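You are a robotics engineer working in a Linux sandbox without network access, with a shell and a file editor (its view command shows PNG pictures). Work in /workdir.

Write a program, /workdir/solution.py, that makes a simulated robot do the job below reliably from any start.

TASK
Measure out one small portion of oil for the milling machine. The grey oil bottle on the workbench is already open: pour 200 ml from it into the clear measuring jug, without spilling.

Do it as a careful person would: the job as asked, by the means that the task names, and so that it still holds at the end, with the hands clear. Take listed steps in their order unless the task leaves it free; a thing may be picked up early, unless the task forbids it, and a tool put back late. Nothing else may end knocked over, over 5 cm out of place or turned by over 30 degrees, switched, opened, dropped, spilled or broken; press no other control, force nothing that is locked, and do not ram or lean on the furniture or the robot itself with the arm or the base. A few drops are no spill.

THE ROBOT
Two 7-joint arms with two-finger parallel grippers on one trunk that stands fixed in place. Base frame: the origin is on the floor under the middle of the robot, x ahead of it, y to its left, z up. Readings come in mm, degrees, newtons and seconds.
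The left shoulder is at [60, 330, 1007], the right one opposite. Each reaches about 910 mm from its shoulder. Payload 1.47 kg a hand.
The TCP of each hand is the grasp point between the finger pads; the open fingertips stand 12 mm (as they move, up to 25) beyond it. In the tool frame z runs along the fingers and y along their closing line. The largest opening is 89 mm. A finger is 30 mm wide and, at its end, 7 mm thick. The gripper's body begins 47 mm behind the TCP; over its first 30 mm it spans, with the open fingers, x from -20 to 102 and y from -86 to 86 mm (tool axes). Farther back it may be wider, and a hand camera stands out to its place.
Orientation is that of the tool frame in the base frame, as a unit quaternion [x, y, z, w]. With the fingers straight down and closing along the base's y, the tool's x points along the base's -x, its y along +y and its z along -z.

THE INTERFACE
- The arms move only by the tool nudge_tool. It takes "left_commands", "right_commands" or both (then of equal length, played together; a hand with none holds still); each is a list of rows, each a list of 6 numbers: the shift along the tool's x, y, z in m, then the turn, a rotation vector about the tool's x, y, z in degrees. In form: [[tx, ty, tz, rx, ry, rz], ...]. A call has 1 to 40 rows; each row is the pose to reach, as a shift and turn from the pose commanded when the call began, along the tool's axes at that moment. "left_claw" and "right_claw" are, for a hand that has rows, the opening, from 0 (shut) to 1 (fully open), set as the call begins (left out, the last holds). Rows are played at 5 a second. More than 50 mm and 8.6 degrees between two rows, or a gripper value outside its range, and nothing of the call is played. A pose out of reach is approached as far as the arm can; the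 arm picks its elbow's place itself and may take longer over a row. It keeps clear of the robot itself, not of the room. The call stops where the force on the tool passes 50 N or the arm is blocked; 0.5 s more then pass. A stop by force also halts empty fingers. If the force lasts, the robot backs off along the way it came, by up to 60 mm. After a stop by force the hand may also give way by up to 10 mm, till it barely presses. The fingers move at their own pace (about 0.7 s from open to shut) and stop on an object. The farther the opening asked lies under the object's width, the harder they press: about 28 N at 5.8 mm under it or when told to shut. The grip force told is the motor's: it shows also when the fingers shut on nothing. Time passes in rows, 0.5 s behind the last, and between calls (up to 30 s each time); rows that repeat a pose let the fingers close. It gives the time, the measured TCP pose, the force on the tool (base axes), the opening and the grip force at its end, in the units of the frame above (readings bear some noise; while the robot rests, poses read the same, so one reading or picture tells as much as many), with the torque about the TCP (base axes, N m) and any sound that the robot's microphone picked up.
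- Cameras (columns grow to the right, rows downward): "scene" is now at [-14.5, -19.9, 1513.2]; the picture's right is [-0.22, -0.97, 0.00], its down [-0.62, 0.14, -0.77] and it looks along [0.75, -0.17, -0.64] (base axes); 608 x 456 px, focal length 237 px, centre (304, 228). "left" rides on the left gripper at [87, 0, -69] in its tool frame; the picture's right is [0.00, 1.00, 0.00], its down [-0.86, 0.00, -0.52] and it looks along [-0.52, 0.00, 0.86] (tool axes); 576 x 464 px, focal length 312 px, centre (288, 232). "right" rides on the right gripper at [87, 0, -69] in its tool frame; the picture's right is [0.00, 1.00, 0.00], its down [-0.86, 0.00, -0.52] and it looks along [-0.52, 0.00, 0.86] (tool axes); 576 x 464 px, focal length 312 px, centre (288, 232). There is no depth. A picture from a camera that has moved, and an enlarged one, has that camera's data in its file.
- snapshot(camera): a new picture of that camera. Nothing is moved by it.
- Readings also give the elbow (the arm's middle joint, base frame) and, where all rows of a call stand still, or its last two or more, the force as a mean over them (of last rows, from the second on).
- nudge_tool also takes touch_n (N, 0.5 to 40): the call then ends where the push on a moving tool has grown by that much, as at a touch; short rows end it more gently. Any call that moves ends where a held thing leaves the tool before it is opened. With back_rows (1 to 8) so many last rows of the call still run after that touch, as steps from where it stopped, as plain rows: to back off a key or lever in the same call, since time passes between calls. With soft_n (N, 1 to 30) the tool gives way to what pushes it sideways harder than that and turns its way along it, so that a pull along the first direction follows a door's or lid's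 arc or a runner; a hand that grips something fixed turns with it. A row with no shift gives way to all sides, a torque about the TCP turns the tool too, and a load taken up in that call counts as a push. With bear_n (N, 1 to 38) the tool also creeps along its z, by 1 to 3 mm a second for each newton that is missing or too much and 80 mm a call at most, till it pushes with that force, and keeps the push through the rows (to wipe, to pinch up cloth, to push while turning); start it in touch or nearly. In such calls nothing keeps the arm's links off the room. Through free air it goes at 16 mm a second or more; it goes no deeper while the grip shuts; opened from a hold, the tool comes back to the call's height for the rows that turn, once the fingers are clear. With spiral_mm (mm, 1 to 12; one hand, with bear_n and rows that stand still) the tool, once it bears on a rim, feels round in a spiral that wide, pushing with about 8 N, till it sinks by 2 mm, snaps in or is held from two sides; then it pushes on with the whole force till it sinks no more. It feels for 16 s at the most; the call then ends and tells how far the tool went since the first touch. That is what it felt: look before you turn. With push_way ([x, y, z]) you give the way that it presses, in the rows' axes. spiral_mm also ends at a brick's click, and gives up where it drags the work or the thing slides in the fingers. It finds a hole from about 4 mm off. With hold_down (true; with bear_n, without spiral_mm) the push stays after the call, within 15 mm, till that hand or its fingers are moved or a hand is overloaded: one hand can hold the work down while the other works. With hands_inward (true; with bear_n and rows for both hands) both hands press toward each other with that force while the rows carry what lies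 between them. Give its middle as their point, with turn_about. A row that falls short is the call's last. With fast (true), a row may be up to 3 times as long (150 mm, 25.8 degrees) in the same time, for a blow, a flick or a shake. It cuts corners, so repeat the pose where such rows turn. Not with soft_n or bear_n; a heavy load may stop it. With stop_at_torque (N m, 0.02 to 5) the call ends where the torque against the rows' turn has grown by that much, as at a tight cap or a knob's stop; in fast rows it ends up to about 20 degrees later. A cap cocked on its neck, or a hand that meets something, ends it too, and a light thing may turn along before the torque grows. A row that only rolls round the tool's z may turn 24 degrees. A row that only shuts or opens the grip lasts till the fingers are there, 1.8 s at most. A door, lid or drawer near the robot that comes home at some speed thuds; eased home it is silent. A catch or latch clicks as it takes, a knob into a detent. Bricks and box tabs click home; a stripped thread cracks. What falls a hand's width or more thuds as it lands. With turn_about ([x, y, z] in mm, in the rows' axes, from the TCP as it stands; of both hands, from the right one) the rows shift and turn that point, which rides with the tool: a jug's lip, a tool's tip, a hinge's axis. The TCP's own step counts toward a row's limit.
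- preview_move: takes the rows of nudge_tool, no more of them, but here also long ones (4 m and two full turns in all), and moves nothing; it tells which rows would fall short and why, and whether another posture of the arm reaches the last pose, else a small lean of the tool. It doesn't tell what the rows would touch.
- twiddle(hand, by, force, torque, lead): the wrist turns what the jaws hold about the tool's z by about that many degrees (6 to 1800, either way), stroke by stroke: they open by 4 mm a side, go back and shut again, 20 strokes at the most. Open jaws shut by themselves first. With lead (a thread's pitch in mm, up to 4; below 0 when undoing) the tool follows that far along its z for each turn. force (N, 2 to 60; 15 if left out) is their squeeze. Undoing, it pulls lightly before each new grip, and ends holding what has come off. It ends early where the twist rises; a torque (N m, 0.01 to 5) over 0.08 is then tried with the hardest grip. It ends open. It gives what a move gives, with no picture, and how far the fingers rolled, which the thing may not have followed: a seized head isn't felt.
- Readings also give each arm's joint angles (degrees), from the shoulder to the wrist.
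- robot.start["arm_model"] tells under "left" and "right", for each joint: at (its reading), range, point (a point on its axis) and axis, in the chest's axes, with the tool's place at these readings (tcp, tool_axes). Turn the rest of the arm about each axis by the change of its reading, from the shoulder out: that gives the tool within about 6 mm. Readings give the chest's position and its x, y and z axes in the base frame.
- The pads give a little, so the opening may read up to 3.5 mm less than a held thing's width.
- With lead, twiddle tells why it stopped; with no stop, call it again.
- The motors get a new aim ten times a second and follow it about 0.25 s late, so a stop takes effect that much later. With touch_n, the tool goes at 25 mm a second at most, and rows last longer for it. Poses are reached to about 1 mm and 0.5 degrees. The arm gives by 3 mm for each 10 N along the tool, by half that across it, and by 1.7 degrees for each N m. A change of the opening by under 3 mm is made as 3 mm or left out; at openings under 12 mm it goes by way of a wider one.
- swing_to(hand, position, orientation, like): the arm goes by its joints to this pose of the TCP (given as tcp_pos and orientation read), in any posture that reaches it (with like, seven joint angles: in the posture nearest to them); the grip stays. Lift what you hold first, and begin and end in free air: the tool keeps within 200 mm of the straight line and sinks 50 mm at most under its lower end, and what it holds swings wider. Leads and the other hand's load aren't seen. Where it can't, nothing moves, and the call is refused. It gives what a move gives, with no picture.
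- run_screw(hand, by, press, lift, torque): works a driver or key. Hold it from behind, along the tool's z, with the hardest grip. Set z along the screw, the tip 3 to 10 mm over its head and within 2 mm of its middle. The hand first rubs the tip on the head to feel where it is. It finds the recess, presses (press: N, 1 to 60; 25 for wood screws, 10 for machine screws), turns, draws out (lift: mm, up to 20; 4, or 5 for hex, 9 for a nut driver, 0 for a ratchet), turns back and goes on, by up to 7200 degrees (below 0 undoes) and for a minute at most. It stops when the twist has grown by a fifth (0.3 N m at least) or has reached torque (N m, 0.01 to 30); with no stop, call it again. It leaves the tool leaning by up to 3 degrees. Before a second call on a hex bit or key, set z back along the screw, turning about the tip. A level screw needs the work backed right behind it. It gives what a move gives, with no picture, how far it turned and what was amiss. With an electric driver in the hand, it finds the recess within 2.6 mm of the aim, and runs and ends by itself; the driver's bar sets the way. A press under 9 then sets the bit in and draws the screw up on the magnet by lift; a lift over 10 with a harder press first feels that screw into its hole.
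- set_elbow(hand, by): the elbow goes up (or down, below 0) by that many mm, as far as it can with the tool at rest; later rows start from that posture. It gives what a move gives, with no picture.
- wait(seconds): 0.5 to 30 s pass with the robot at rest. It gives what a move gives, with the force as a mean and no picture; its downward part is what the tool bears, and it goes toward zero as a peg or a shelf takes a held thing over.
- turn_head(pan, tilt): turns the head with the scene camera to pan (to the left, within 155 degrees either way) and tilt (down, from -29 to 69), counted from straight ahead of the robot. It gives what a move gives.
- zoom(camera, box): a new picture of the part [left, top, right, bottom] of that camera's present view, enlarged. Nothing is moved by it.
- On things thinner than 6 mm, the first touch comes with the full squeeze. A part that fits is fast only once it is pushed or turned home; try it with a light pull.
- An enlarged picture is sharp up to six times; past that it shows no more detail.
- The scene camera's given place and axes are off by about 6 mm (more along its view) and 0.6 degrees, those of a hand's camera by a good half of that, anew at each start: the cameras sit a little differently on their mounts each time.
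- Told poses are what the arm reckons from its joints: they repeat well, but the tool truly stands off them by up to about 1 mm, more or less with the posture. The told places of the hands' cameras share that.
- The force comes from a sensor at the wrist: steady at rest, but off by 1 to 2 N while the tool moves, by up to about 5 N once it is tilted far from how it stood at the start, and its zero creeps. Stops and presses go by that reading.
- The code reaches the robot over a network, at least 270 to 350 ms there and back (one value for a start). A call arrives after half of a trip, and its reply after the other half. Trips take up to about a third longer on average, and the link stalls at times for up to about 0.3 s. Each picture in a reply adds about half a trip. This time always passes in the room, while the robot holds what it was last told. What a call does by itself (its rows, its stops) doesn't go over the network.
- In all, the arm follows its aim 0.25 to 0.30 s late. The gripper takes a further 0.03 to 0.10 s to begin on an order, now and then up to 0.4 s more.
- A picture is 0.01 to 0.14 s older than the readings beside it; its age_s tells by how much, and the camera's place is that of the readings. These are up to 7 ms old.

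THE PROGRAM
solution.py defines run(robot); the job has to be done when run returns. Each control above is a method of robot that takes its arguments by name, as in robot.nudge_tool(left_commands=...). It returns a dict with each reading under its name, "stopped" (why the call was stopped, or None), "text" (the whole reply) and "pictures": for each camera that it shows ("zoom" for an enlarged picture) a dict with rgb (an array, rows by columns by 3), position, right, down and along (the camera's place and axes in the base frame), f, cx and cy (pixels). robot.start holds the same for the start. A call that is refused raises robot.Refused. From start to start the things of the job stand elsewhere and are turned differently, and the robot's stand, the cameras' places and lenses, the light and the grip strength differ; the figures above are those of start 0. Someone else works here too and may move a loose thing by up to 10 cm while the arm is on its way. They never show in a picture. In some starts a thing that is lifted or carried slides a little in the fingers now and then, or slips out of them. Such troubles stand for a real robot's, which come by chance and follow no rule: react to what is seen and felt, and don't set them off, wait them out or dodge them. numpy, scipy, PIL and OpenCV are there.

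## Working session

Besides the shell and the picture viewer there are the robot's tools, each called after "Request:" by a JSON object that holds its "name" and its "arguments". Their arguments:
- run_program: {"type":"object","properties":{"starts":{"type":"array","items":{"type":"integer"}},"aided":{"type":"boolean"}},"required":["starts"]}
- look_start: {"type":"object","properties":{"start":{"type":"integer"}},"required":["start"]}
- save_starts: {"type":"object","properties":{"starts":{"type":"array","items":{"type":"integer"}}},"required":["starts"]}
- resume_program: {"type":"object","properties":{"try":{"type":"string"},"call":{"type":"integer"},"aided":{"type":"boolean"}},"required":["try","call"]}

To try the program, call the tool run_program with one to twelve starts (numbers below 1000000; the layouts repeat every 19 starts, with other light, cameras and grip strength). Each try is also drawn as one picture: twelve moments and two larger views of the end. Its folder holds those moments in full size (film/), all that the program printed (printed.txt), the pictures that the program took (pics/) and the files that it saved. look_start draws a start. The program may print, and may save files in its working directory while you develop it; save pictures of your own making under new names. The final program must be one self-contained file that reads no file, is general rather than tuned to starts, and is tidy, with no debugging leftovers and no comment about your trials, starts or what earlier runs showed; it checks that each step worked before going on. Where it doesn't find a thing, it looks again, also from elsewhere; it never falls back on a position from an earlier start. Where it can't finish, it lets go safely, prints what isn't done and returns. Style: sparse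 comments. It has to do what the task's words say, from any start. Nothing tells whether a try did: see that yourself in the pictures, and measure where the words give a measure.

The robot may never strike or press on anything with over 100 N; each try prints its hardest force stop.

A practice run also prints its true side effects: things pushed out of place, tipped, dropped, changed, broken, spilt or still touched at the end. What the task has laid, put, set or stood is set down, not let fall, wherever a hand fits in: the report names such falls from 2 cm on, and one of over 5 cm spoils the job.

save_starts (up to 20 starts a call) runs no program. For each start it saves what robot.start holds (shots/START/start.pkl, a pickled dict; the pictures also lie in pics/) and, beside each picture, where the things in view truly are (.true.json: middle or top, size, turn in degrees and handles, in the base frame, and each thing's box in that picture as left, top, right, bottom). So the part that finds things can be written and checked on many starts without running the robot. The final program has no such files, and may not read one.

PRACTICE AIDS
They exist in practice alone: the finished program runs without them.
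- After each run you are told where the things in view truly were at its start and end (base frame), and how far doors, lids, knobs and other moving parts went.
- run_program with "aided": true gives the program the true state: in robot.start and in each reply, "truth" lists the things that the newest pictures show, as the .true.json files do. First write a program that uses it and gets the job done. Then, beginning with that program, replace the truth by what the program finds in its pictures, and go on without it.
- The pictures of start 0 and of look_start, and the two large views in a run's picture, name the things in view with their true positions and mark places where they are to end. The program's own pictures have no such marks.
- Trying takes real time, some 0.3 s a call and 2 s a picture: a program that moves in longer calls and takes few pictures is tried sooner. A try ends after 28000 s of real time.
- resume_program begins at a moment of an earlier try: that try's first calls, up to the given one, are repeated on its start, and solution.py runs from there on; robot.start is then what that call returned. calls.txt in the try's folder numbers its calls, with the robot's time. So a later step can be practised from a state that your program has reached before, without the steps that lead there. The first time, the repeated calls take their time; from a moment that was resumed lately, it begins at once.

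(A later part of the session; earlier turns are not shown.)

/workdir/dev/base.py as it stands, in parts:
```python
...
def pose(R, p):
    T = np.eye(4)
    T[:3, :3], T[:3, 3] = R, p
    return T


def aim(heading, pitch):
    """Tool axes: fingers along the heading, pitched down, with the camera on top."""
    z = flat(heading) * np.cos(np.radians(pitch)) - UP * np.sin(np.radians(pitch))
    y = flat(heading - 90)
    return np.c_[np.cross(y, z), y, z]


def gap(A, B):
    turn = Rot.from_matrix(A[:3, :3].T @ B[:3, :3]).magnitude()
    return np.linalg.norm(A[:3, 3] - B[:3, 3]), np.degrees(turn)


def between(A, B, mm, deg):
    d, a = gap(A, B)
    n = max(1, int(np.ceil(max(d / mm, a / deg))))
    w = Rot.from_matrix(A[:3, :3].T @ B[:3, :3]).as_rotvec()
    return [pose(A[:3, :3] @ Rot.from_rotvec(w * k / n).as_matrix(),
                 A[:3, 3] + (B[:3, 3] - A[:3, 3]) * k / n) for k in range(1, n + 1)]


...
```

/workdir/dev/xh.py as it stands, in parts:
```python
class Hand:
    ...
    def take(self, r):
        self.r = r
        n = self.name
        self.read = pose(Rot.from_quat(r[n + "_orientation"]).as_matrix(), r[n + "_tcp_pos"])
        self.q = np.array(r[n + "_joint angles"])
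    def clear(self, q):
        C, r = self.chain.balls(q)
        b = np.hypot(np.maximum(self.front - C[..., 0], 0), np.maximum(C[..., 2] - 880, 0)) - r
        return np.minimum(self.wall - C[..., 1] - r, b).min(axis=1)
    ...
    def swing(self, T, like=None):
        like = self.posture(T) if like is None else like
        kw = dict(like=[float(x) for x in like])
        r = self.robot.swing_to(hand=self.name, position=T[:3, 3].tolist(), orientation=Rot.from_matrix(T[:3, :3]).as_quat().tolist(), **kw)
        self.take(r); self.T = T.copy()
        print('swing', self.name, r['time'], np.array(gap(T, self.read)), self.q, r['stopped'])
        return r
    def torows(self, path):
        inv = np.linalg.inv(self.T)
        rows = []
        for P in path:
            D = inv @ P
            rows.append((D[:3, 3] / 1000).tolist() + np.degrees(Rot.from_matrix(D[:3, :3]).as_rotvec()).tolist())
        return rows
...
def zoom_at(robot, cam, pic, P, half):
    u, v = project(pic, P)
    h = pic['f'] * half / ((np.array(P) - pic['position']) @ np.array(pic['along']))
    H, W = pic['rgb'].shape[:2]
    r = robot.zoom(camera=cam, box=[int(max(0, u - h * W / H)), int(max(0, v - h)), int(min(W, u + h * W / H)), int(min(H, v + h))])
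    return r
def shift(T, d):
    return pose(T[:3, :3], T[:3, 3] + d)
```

View /workdir/pics/a.png

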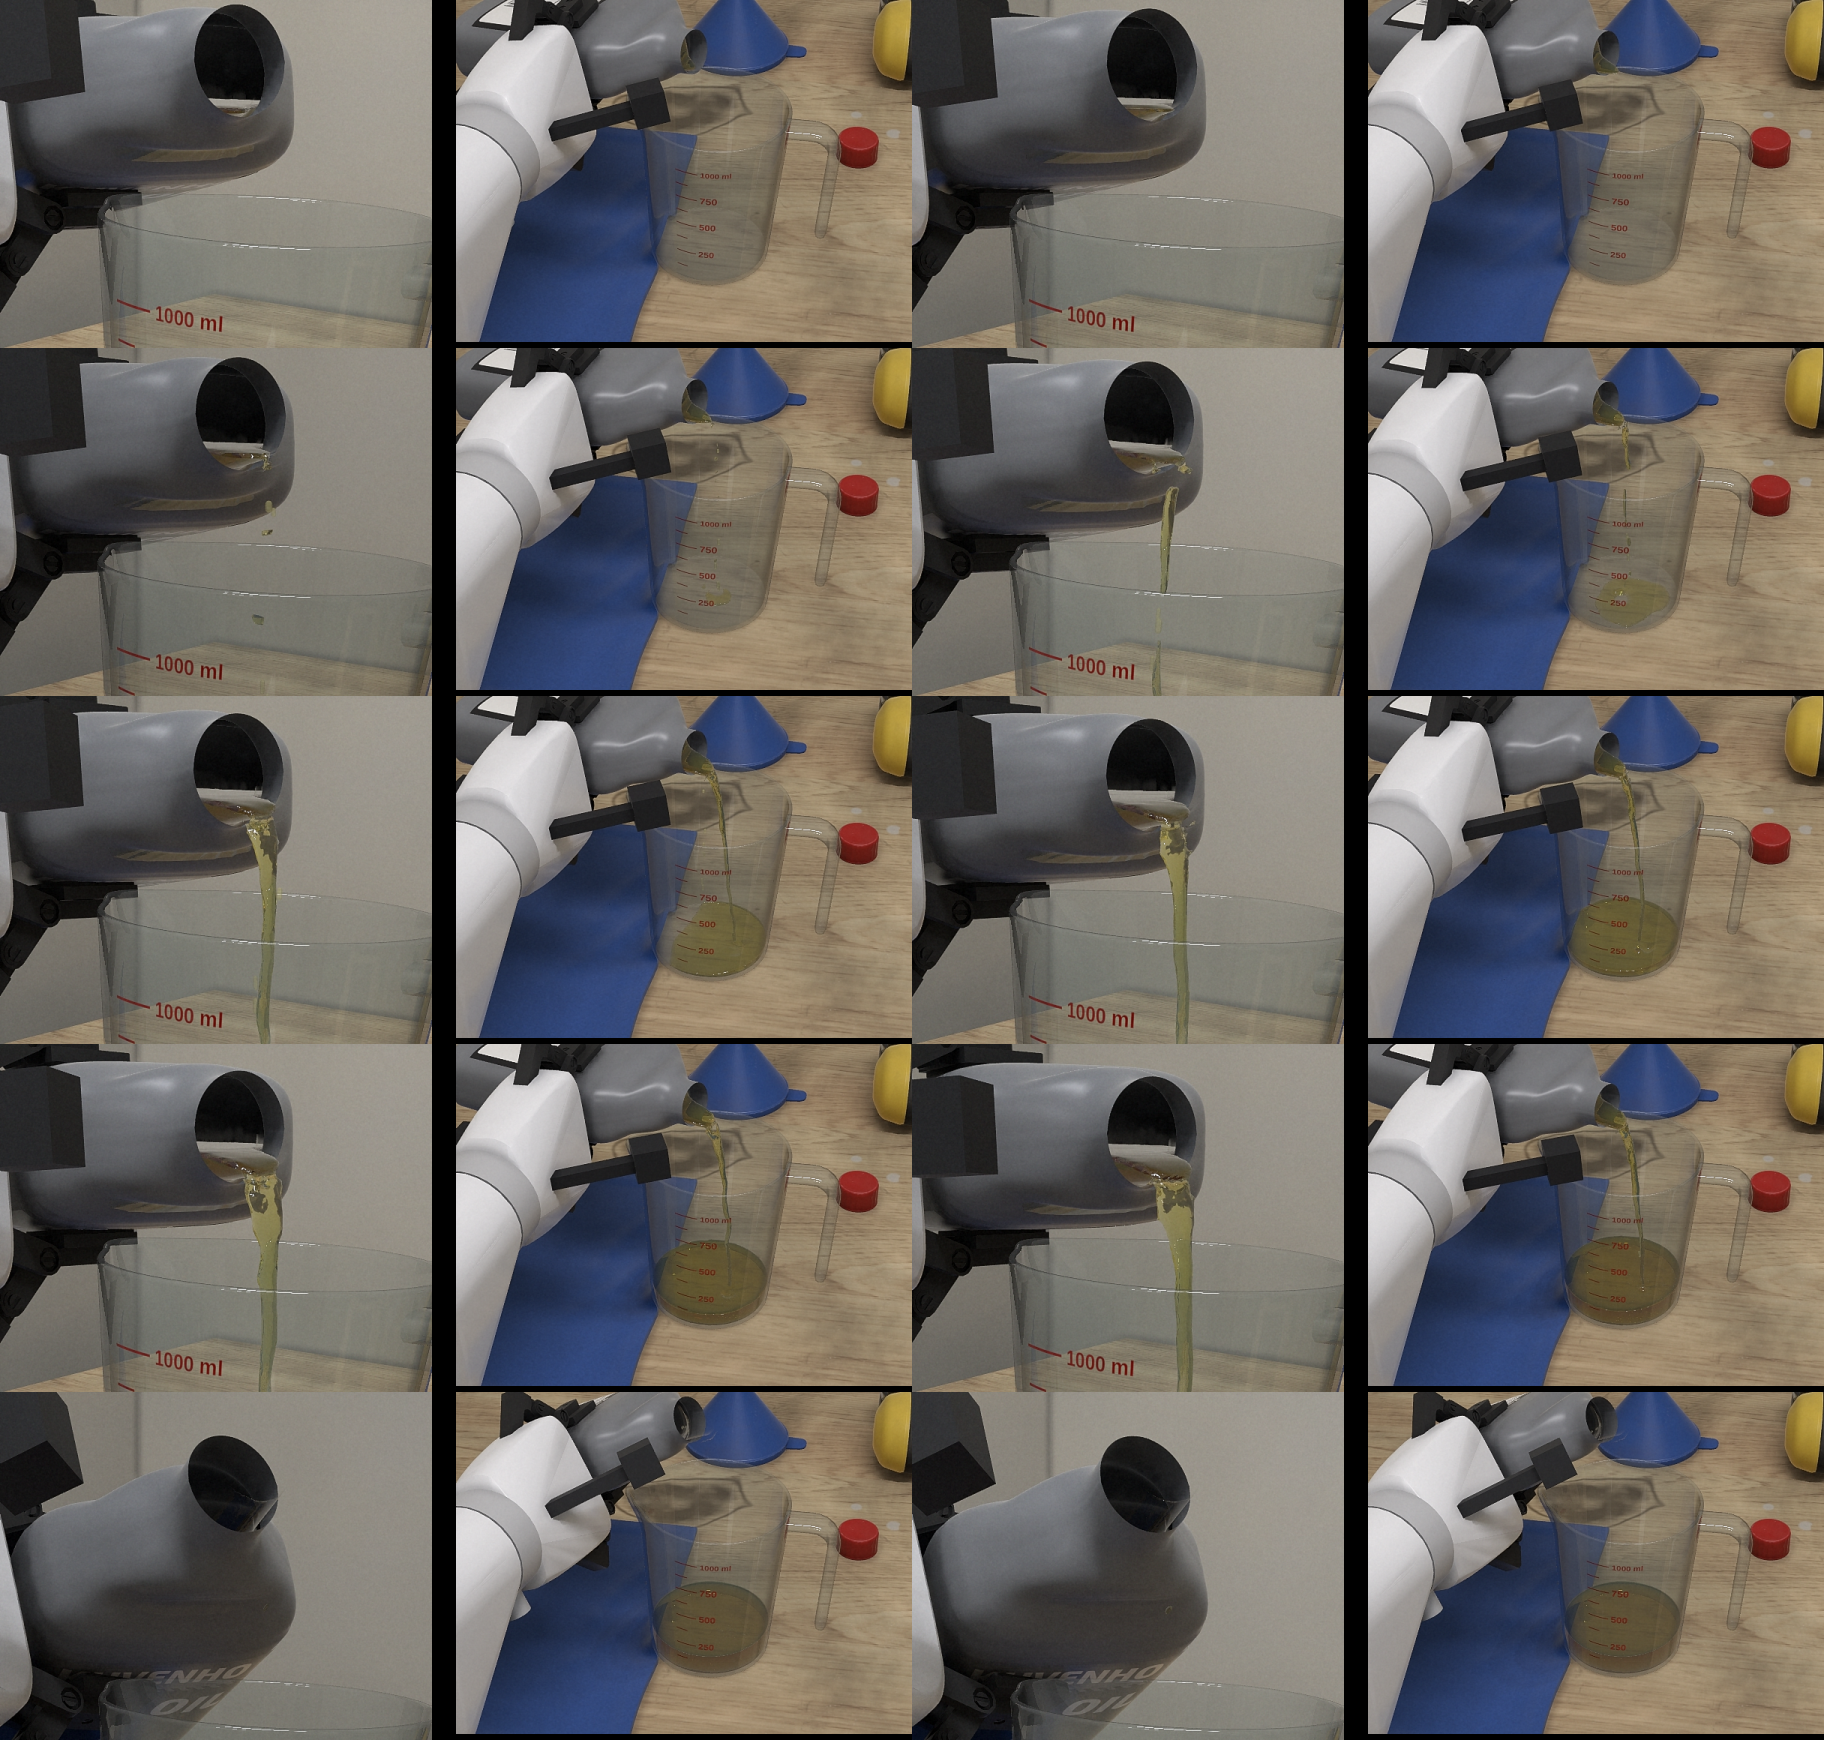

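```bash
cd /workdir; ls -ld --time-style=full-iso runs/*/ runs/*/solution.py runs/*/printed.txt dev/*.py | awk '{print $7,$9}' | sort; ls -l --time-style=full-iso runs/006_start1/pics/*.png | awk '{print $7,$9}'; cat runs/006_start1/calls.txt | tr '\n' ';'
```

```text
04:12:33.321600605 dev/kin0.py
04:12:52.549560549 runs/002_start10/
04:13:15.910156427 dev/t1.py
04:13:34.082168373 dev/x1.py
04:13:52.047199273 runs/003_start0/solution.py
04:14:00.792649320 runs/003_start0/printed.txt
04:14:06.416649525 runs/003_start0/
04:14:30.295449853 dev/u.py
04:16:24.900978012 dev/t2.py
04:17:16.080656457 dev/base.py
04:17:16.084964331 dev/xh.py
04:17:16.086651351 dev/x2.py
04:17:34.872237921 runs/004_start1/solution.py
04:18:27.457961147 runs/004_start1/printed.txt
04:18:48.476659834 runs/004_start1/
04:19:15.808660833 dev/x3.py
04:19:32.874263668 runs/005_start1/solution.py
04:29:40.382517137 runs/005_start1/printed.txt
04:30:08.424684686 runs/005_start1/
04:30:57.755935616 dev/x4.py
04:31:33.295752277 runs/006_start1/solution.py
04:39:59.561534811 runs/006_start1/printed.txt
04:40:31.292707451 runs/006_start1/
00:00:00.000000000 runs/006_start1/pics/025_scene.png
00:00:00.000000000 runs/006_start1/pics/027_right.png
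00:00:00.000000000 runs/006_start1/pics/033_zoom.png
00:00:00.000000000 runs/006_start1/pics/034_zoom.png
00:00:00.000000000 runs/006_start1/pics/036_zoom.png
00:00:00.000000000 runs/006_start1/pics/037_zoom.png
00:00:00.000000000 runs/006_start1/pics/039_zoom.png
00:00:00.000000000 runs/006_start1/pics/040_zoom.png
00:00:00.000000000 runs/006_start1/pics/043_zoom.png
00:00:00.000000000 runs/006_start1/pics/044_zoom.png
00:00:00.000000000 runs/006_start1/pics/046_zoom.png
00:00:00.000000000 runs/006_start1/pics/047_zoom.png
00:00:00.000000000 runs/006_start1/pics/049_zoom.png
00:00:00.000000000 runs/006_start1/pics/050_zoom.png
00:00:00.000000000 runs/006_start1/pics/053_zoom.png
00:00:00.000000000 runs/006_start1/pics/054_zoom.png
00:00:00.000000000 runs/006_start1/pics/056_zoom.png
00:00:00.000000000 runs/006_start1/pics/057_zoom.png
00:00:00.000000000 runs/006_start1/pics/059_zoom.png
00:00:00.000000000 runs/006_start1/pics/061_zoom.png
00:00:00.000000000 runs/006_start1/pics/063_zoom.png
00:00:00.000000000 runs/006_start1/pics/064_zoom.png
00:00:00.000000000 runs/006_start1/pics/067_zoom.png
00:00:00.000000000 runs/006_start1/pics/068_zoom.png
1 2.6 s swing_to;2 6.4 s swing_to;3 6.8 s snapshot;4 7.3 s zoom;5 7.8 s zoom;6 8.3 s preview_move;7 9.9 s nudge_tool;8 12.4 s nudge_tool;9 14.8 s nudge_tool;10 17.7 s wait;11 19.3 s nudge_tool;12 22.2 s wait;13 25.0 s nudge_tool;14 29.6 s nudge_tool;15 31.8 s nudge_tool;16 34.7 s swing_to;17 36.5 s nudge_tool;18 36.8 s snapshot;19 38.4 s nudge_tool;20 38.8 s snapshot;21 43.3 s nudge_tool;22 47.8 s nudge_tool;23 48.9 s nudge_tool;24 49.2 s zoom;25 49.7 s zoom;26 50.9 s nudge_tool;27 51.3 s zoom;28 51.8 s zoom;29 53.0 s nudge_tool;30 53.3 s zoom;31 53.8 s zoom;32 55.0 s nudge_tool;33 55.3 s zoom;34 55.8 s zoom;35 57.0 s nudge_tool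;36 57.4 s zoom;37 57.9 s zoom;38 59.1 s nudge_tool;39 59.4 s zoom;40 59.9 s zoom;41 61.3 s nudge_tool;42 61.6 s zoom;43 62.1 s zoom;44 64.0 s nudge_tool;45 64.4 s zoom;46 64.9 s zoom;47 66.1 s nudge_tool;48 66.4 s zoom;49 66.9 s zoom;50 68.9 s nudge_tool;51 69.2 s zoom;52 69.7 s zoom;53 73.7 s wait;54 74.0 s zoom;55 74.5 s zoom;
```

```bash
cd /workdir; cat > dev/x5.py <<'E'

def both(robot, L, R, TL, TR):
    a, b = between(L.T, TL, 45, 8), between(R.T, TR, 45, 8)
    n = max(len(a), len(b))
    a += [a[-1]] * (n - len(a)); b += [b[-1]] * (n - len(b))
    r = robot.nudge_tool(left_commands=L.torows(a), right_commands=R.torows(b))
    L.take(r); R.take(r); L.T, R.T = TL, TR
    print('both', r['time'], L.q, R.q, r['stopped'], np.array(gap(TL, L.read)), np.array(gap(TR, R.read)), L.clear(L.q))

def run(robot):
    np.set_printoptions(precision=1, suppress=True, linewidth=190)
    L, R = Hand(robot, 'left'), Hand(robot, 'right')
    TR = pose(aim(10, 35), [480, -400, 1250]); TL = pose(aim(-10, 35), [480, 260, 1250])
    R.swing(TR, [5, -40, 0, 130, 0, 40, 0]); L.swing(TL, [12, -40, 0, 130, 0, 40, 0])
    print(L.clear(L.q))
    robot.turn_head(pan=-3, tilt=38)
    sc = robot.snapshot(camera='scene')['pictures']['scene']
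    zoom_at(robot, 'scene', sc, [720, -20, 930], 330)
    for dl, dr in (([0, 0, 0], [0, 0, 0]), ([70, 0, 0], [70, 0, 0]), ([70, -170, 0], [70, 200, 0]), ([0, -170, 0], [0, 200, 0])):
        if any(dl): both(robot, L, R, shift(TL, dl), shift(TR, dr))
        robot.snapshot(camera='left'); r = robot.snapshot(camera='right')
    both(robot, L, R, shift(TL, [0, 60, 0]), TR)
    th = {t['name']: t for t in robot.snapshot(camera='scene')['truth']}
    zoom_at(robot, 'scene', sc, th['measuring jug']['centre'], 115)
    r = zoom_at(robot, 'scene', sc, th['way oil bottle']['centre'], 150)
    import json
    json.dump(r['truth'], open('truth.json', 'w'))
E
cat dev/base.py dev/xh.py dev/x5.py > solution.py
```

```text
(no output)
```

Request:
{"name": "run_program", "arguments": {"starts": [0,2,5,10,13,17], "aided": true}}

```text
start 0: the program ran to its end; ended at 24 s after 20 calls; force stops 0; side effects: none; picture: runs/007_start0/film.png
truly, at the start (base frame, mm): way oil bottle middle [645.0, -163.0, 991.0], turned -64.0 degrees; measuring jug middle [798.0, 54.0, 954.0], turned -91.0 degrees
truly, at the end (base frame, mm): way oil bottle middle [645.0, -163.0, 991.0], turned -64.0 degrees; measuring jug middle [798.0, 54.0, 954.0], turned -91.0 degrees; job card middle [700.0, -350.0, 881.0], turned -90.0 degrees; deburring stone middle [710.0, -540.0, 892.0], turned 0.0 degrees
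truly, parts that move: spray button slides from 0 (shut) to 4 (open) mm: -0 at the start, -0 to -0 on the way, -0 at the end
swing right 3.2 [0.4 0.2] [ 11.2 -44.5 -19.1 131.7   4.   38.1 -21.1] None
swing left 6.9 [0.1 0.1] [  7.6 -43.5   1.2 134.2   3.2  34.2  -2.9] None
[77.4]
both 12.5 [  8.1 -29.8  -0.4 125.6   3.6  29.3  -4.6] [ 16.6 -31.1 -23.  123.3   7.3  33.  -23.3] None [1.2 0.2] [0.4 0.1] [83.4]
both 16.2 [ -1.7 -21.3  26.3 115.9 -10.1  30.4  23.7] [  7.7 -27.5   6.7 123.8  -2.6  28.7   6.9] None [1.  0.2] [0.7 0.1] [122.1]
both 18.7 [  3.2 -33.7  24.4 124.5  -6.1  34.   23.8] [  8.9 -41.    7.7 132.5  -1.8  33.3   8.3] None [0.2 0.2] [0.6 0.3] [114.8]
both 21.8 [ 12.9 -45.1 -10.2 134.2  -0.5  35.6  -8.1] [ 14.3 -45.4 -21.1 131.7   0.2  38.1 -18.5] None [0.3 0.3] [0.5 0.1] [50.8]

start 2: the program ran to its end; ended at 24 s after 20 calls; force stops 0; side effects: none; picture: runs/007_start2/film.png
truly, at the start (base frame, mm): way oil bottle middle [838.0, -241.0, 991.0], turned -5.0 degrees; measuring jug middle [698.0, 104.0, 954.0], turned -91.0 degrees
truly, at the end (base frame, mm): way oil bottle middle [838.0, -241.0, 991.0], turned -5.0 degrees; measuring jug middle [698.0, 104.0, 954.0], turned -91.0 degrees; deburring stone middle [610.0, -490.0, 892.0], turned 0.0 degrees; job card middle [600.0, -300.0, 881.0], turned -90.0 degrees; microfibre cloth middle [700.0, 319.0, 883.0], its own corners [[536.0, 488.0, 884.0], [534.0, 165.0, 883.0], [854.0, 155.0, 883.0], [859.0, 479.0, 883.0]], 100% lying open
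truly, parts that move: spray button slides from 0 (shut) to 4 (open) mm: -0 at the start, -0 to -0 on the way, -0 at the end
swing right 3.9 [0.4 0.2] [ 11.2 -44.4 -19.1 131.4   4.   38.6 -21.2] None
swing left 7.6 [0.4 0.2] [  7.9 -43.6   0.9 134.3   3.   34.1  -2.6] None
[76.]
both 12.8 [  8.5 -29.9  -0.6 125.7   3.4  29.1  -4.3] [ 16.6 -31.3 -23.  123.2   7.4  33.2 -23.5] None [1.2 0.2] [1.2 0.2] [82.2]
both 16.3 [ -1.4 -21.4  26.  116.  -10.2  30.4  23.9] [  7.8 -27.4   6.6 123.7  -2.4  28.7   6.5] None [0.9 0.3] [0.5 0.1] [121.6]
both 19.2 [  3.4 -33.6  24.3 124.5  -6.3  33.9  24.1] [  8.9 -40.6   7.6 132.   -1.7  33.6   8.1] None [0.9 0.2] [1.3 0.1] [114.3]
both 22.0 [ 13.  -45.2 -10.4 134.5  -0.7  35.3  -7.9] [ 14.4 -45.2 -21.2 131.6   0.4  38.1 -18.8] None [0.9 0.4] [0.4 0.1] [50.]

start 5: the program ran to its end; ended at 24 s after 20 calls; force stops 0; side effects: none; picture: runs/007_start5/film.png
truly, at the start (base frame, mm): way oil bottle middle [654.0, 63.0, 991.0], turned -107.0 degrees; measuring jug middle [748.0, 254.0, 954.0], turned -91.0 degrees; parts scale tare button middle [634.0, -605.0, 899.0], slid to -0.0 (shut 0.0, open 2.0)
truly, at the end (base frame, mm): way oil bottle middle [654.0, 63.0, 991.0], turned -107.0 degrees; measuring jug middle [748.0, 254.0, 954.0], turned -91.0 degrees; deburring stone middle [660.0, -340.0, 892.0], turned 0.0 degrees; parts scale tare button middle [634.0, -605.0, 899.0], slid to -0.0 (shut 0.0, open 2.0)
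truly, parts that move: parts scale tare button slides from 0 (shut) to 2 (open) mm: -0 at the start, -0 to -0 on the way, -0 at the end; spray button slides from 0 (shut) to 4 (open) mm: -0 at the start, -0 to -0 on the way, -0 at the end
swing right 4.2 [0.2 0.3] [ 11.5 -44.7 -19.1 131.8   3.3  37.9 -20.6] None
swing left 8.2 [0.7 0.2] [  6.8 -43.5   1.7 134.    4.   34.7  -3.5] None
[79.8]
both 13.5 [  7.3 -29.6   0.3 125.3   4.3  29.6  -5.1] [ 16.9 -31.3 -23.1 123.3   6.6  32.9 -22.8] None [0.9 0.2] [0.2 0.3] [85.2]
both 17.2 [ -2.6 -21.3  27.1 115.5  -9.5  30.8  23.3] [  7.8 -27.3   6.7 123.6  -3.2  28.8   7.4] None [0.5 0.2] [0.6 0.3] [122.8]
both 19.6 [  2.6 -33.9  24.9 124.3  -5.3  34.3  23.2] [  9.  -40.9   7.6 132.3  -2.4  33.5   8.8] None [0.6 0.1] [0.6 0.4] [115.5]
both 22.8 [ 12.1 -44.9  -9.6 134.1   0.1  35.8  -8.4] [ 14.5 -45.3 -21.1 131.6  -0.3  37.9 -18. ] None [0.4 0.2] [0.6 0.2] [53.5]

start 10: the program ran to its end; ended at 24 s after 20 calls; force stops 0; side effects: none; picture: runs/007_start10/film.png
truly, at the start (base frame, mm): way oil bottle middle [559.0, 133.0, 991.0], turned 117.0 degrees; measuring jug middle [698.0, 204.0, 954.0], turned -91.0 degrees; spray button middle [800.0, -30.0, 1051.0], slid to -0.0 (shut 0.0, open 4.0); job card middle [600.0, -200.0, 881.0], turned -90.0 degrees; oil spray can middle [800.0, -30.0, 964.0], turned -90.0 degrees
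truly, at the end (base frame, mm): way oil bottle middle [559.0, 133.0, 991.0], turned 117.0 degrees; measuring jug middle [698.0, 204.0, 954.0], turned -91.0 degrees; deburring stone middle [610.0, -390.0, 892.0], turned 0.0 degrees; job card middle [600.0, -200.0, 881.0], turned -90.0 degrees; microfibre cloth middle [700.0, 419.0, 883.0], its own corners [[536.0, 588.0, 884.0], [534.0, 265.0, 883.0], [854.0, 255.0, 883.0], [859.0, 579.0, 883.0]], 100% lying open; parts scale tare button middle [584.0, -655.0, 899.0], slid to -0.0 (shut 0.0, open 2.0)
truly, parts that move: spray button slides from 0 (shut) to 4 (open) mm: -0 at the start, -0 to -0 on the way, -0 at the end; parts scale tare button slides from 0 (shut) to 2 (open) mm: -0 at the start, -0 to -0 on the way, -0 at the end
swing right 3.4 [0.3 0.2] [ 11.4 -44.5 -19.2 131.5   3.9  38.3 -21. ] None
swing left 7.1 [0.5 0.2] [  8.  -43.4   0.8 134.1   3.   34.5  -3. ] None
[75.8]
both 12.6 [  8.2 -29.8  -0.4 125.6   3.3  29.2  -4.3] [ 16.7 -31.3 -23.2 123.1   7.2  33.4 -23.4] None [0.8 0.1] [1.5 0.2] [83.]
both 15.7 [ -1.6 -21.3  26.3 115.7 -10.4  30.7  24. ] [  7.8 -27.5   6.7 123.7  -2.7  28.9   7. ] None [0.5 0.1] [0.8 0.1] [121.8]
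both 18.7 [  3.3 -33.6  24.4 124.3  -6.3  34.2  24. ] [  9.  -40.7   7.6 132.   -1.9  33.8   8.4] None [0.4 0.1] [0.8 0.1] [114.4]
both 21.9 [ 12.8 -45.1 -10.1 134.2  -0.8  35.6  -7.7] [ 14.5 -45.1 -21.2 131.5   0.2  38.2 -18.5] None [0.4 0.2] [0.9 0.2] [51.]

start 13: the program ran to its end; ended at 25 s after 20 calls; force stops 0; side effects: none; picture: runs/007_start13/film.png
truly, at the start (base frame, mm): way oil bottle middle [783.0, -311.0, 991.0], turned 97.0 degrees; measuring jug middle [798.0, 104.0, 954.0], turned -91.0 degrees
truly, at the end (base frame, mm): way oil bottle middle [783.0, -311.0, 991.0], turned 97.0 degrees; measuring jug middle [798.0, 104.0, 954.0], turned -91.0 degrees; deburring stone middle [710.0, -490.0, 892.0], turned 0.0 degrees; job card middle [700.0, -300.0, 881.0], turned -90.0 degrees
truly, parts that move: spray button slides from 0 (shut) to 4 (open) mm: -0 at the start, -0 to -0 on the way, -0 at the end
swing right 3.8 [0.4 0.2] [ 11.1 -44.4 -18.9 131.5   4.1  38.3 -21.3] None
swing left 7.5 [0.2 0.2] [  7.6 -43.5   1.2 134.2   2.9  34.2  -2.7] None
[77.3]
both 12.8 [  8.1 -29.9  -0.2 125.7   3.2  29.2  -4.4] [ 16.4 -31.  -22.9 123.1   7.4  33.2 -23.4] None [1.1 0.3] [0.4 0.1] [83.4]
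both 16.4 [ -1.9 -21.3  26.6 115.8 -10.5  30.5  24. ] [  7.5 -27.5   6.8 123.6  -2.5  29.    6.8] None [0.3 0.3] [0.9 0.2] [122.2]
both 19.3 [  3.2 -33.6  24.4 124.3  -6.2  34.2  23.8] [  8.7 -40.7   7.8 132.   -1.8  33.7   8.2] None [1.  0.2] [0.8 0.2] [114.7]
both 23.1 [ 12.6 -45.1  -9.8 134.3  -0.7  35.5  -7.7] [ 14.1 -45.1 -20.9 131.5   0.3  38.1 -18.5] None [0.4 0.2] [0.6 0.1] [51.9]

start 17: the program ran to its end; ended at 23 s after 20 calls; force stops 0; side effects: none; picture: runs/007_start17/film.png
truly, at the start (base frame, mm): way oil bottle middle [634.0, -118.0, 991.0], turned -66.0 degrees; measuring jug middle [648.0, 104.0, 954.0], turned -91.0 degrees; job card middle [550.0, -300.0, 881.0], turned -90.0 degrees; spray button middle [750.0, -130.0, 1051.0], slid to -0.0 (shut 0.0, open 4.0)
truly, at the end (base frame, mm): way oil bottle middle [634.0, -118.0, 991.0], turned -66.0 degrees; measuring jug middle [648.0, 104.0, 954.0], turned -91.0 degrees; deburring stone middle [560.0, -490.0, 892.0], turned 0.0 degrees; job card middle [550.0, -300.0, 881.0], turned -90.0 degrees; microfibre cloth middle [650.0, 319.0, 883.0], its own corners [[486.0, 488.0, 884.0], [484.0, 165.0, 883.0], [804.0, 155.0, 883.0], [809.0, 479.0, 883.0]], 100% lying open; rubber stamp middle [730.0, -330.0, 919.0], turned -90.0 degrees; spray button middle [750.0, -130.0, 1051.0], slid to -0.0 (shut 0.0, open 4.0)
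truly, parts that move: spray button slides from 0 (shut) to 4 (open) mm: -0 at the start, -0 to -0 on the way, -0 at the end
swing right 3.2 [0.5 0.1] [ 10.9 -44.3 -18.9 131.5   4.6  38.3 -21.6] None
swing left 7.0 [0.2 0.2] [  7.7 -43.5   1.1 134.1   2.8  34.4  -2.7] None
[76.8]
both 12.3 [  8.2 -29.7  -0.4 125.6   3.2  29.1  -4.3] [ 16.3 -31.  -22.9 123.    7.8  33.4 -24. ] None [0.5 0.2] [1.4 0.1] [83.1]
both 15.9 [ -1.6 -21.2  26.3 115.6 -10.5  30.7  24.1] [  7.4 -27.5   6.9 123.6  -2.   29.    6.3] None [0.5 0.1] [0.9 0.1] [121.8]
both 18.9 [  3.3 -33.5  24.4 124.3  -6.5  34.2  24. ] [  8.6 -40.7   7.9 132.2  -1.3  33.5   7.8] None [0.8 0.1] [0.9 0.1] [114.5]
both 21.8 [ 12.9 -45.1 -10.2 134.3  -0.9  35.5  -7.8] [ 15.1 -45.3 -21.6 131.5  -0.5  38.2 -18.1] None [0.7 0.2] [0.8 0.1] [50.6]
```

```bash
cd /workdir; ls -ld --time-style=full-iso runs/*/solution.py runs/*/printed.txt | awk '{print $7,$9}' | sort | tail -12; ls runs/*start13 runs/*start13/pics
```

```text
04:43:34.565881396 runs/007_start10/solution.py
04:43:34.795986373 runs/007_start17/solution.py
04:43:35.012210940 runs/007_start2/solution.py
04:43:35.174512210 runs/007_start13/solution.py
04:43:52.494957838 runs/007_start17/printed.txt
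04:43:53.257445082 runs/007_start10/printed.txt
04:43:53.529556556 runs/007_start0/solution.py
04:43:53.804714853 runs/007_start2/printed.txt
04:43:54.107406551 runs/007_start13/printed.txt
04:43:55.169421138 runs/007_start5/solution.py
04:44:12.396715532 runs/007_start0/printed.txt
04:44:13.314205037 runs/007_start5/printed.txt
runs/007_start13:
calls.txt
film
film.png
pics
printed.txt
solution.py
truth.json

runs/007_start13/pics:
000_left.json
000_left.png
000_right.json
000_right.png
000_scene.json
000_scene.png
005_scene.json
005_scene.png
006_zoom.json
006_zoom.png
007_left.json
007_left.png
008_right.json
008_right.png
010_left.json
010_left.png
011_right.json
011_right.png
014_left.json
014_left.png
015_right.json
015_right.png
017_left.json
017_left.png
018_right.json
018_right.png
021_scene.json
021_scene.png
022_zoom.json
022_zoom.png
023_zoom.json
023_zoom.png
```

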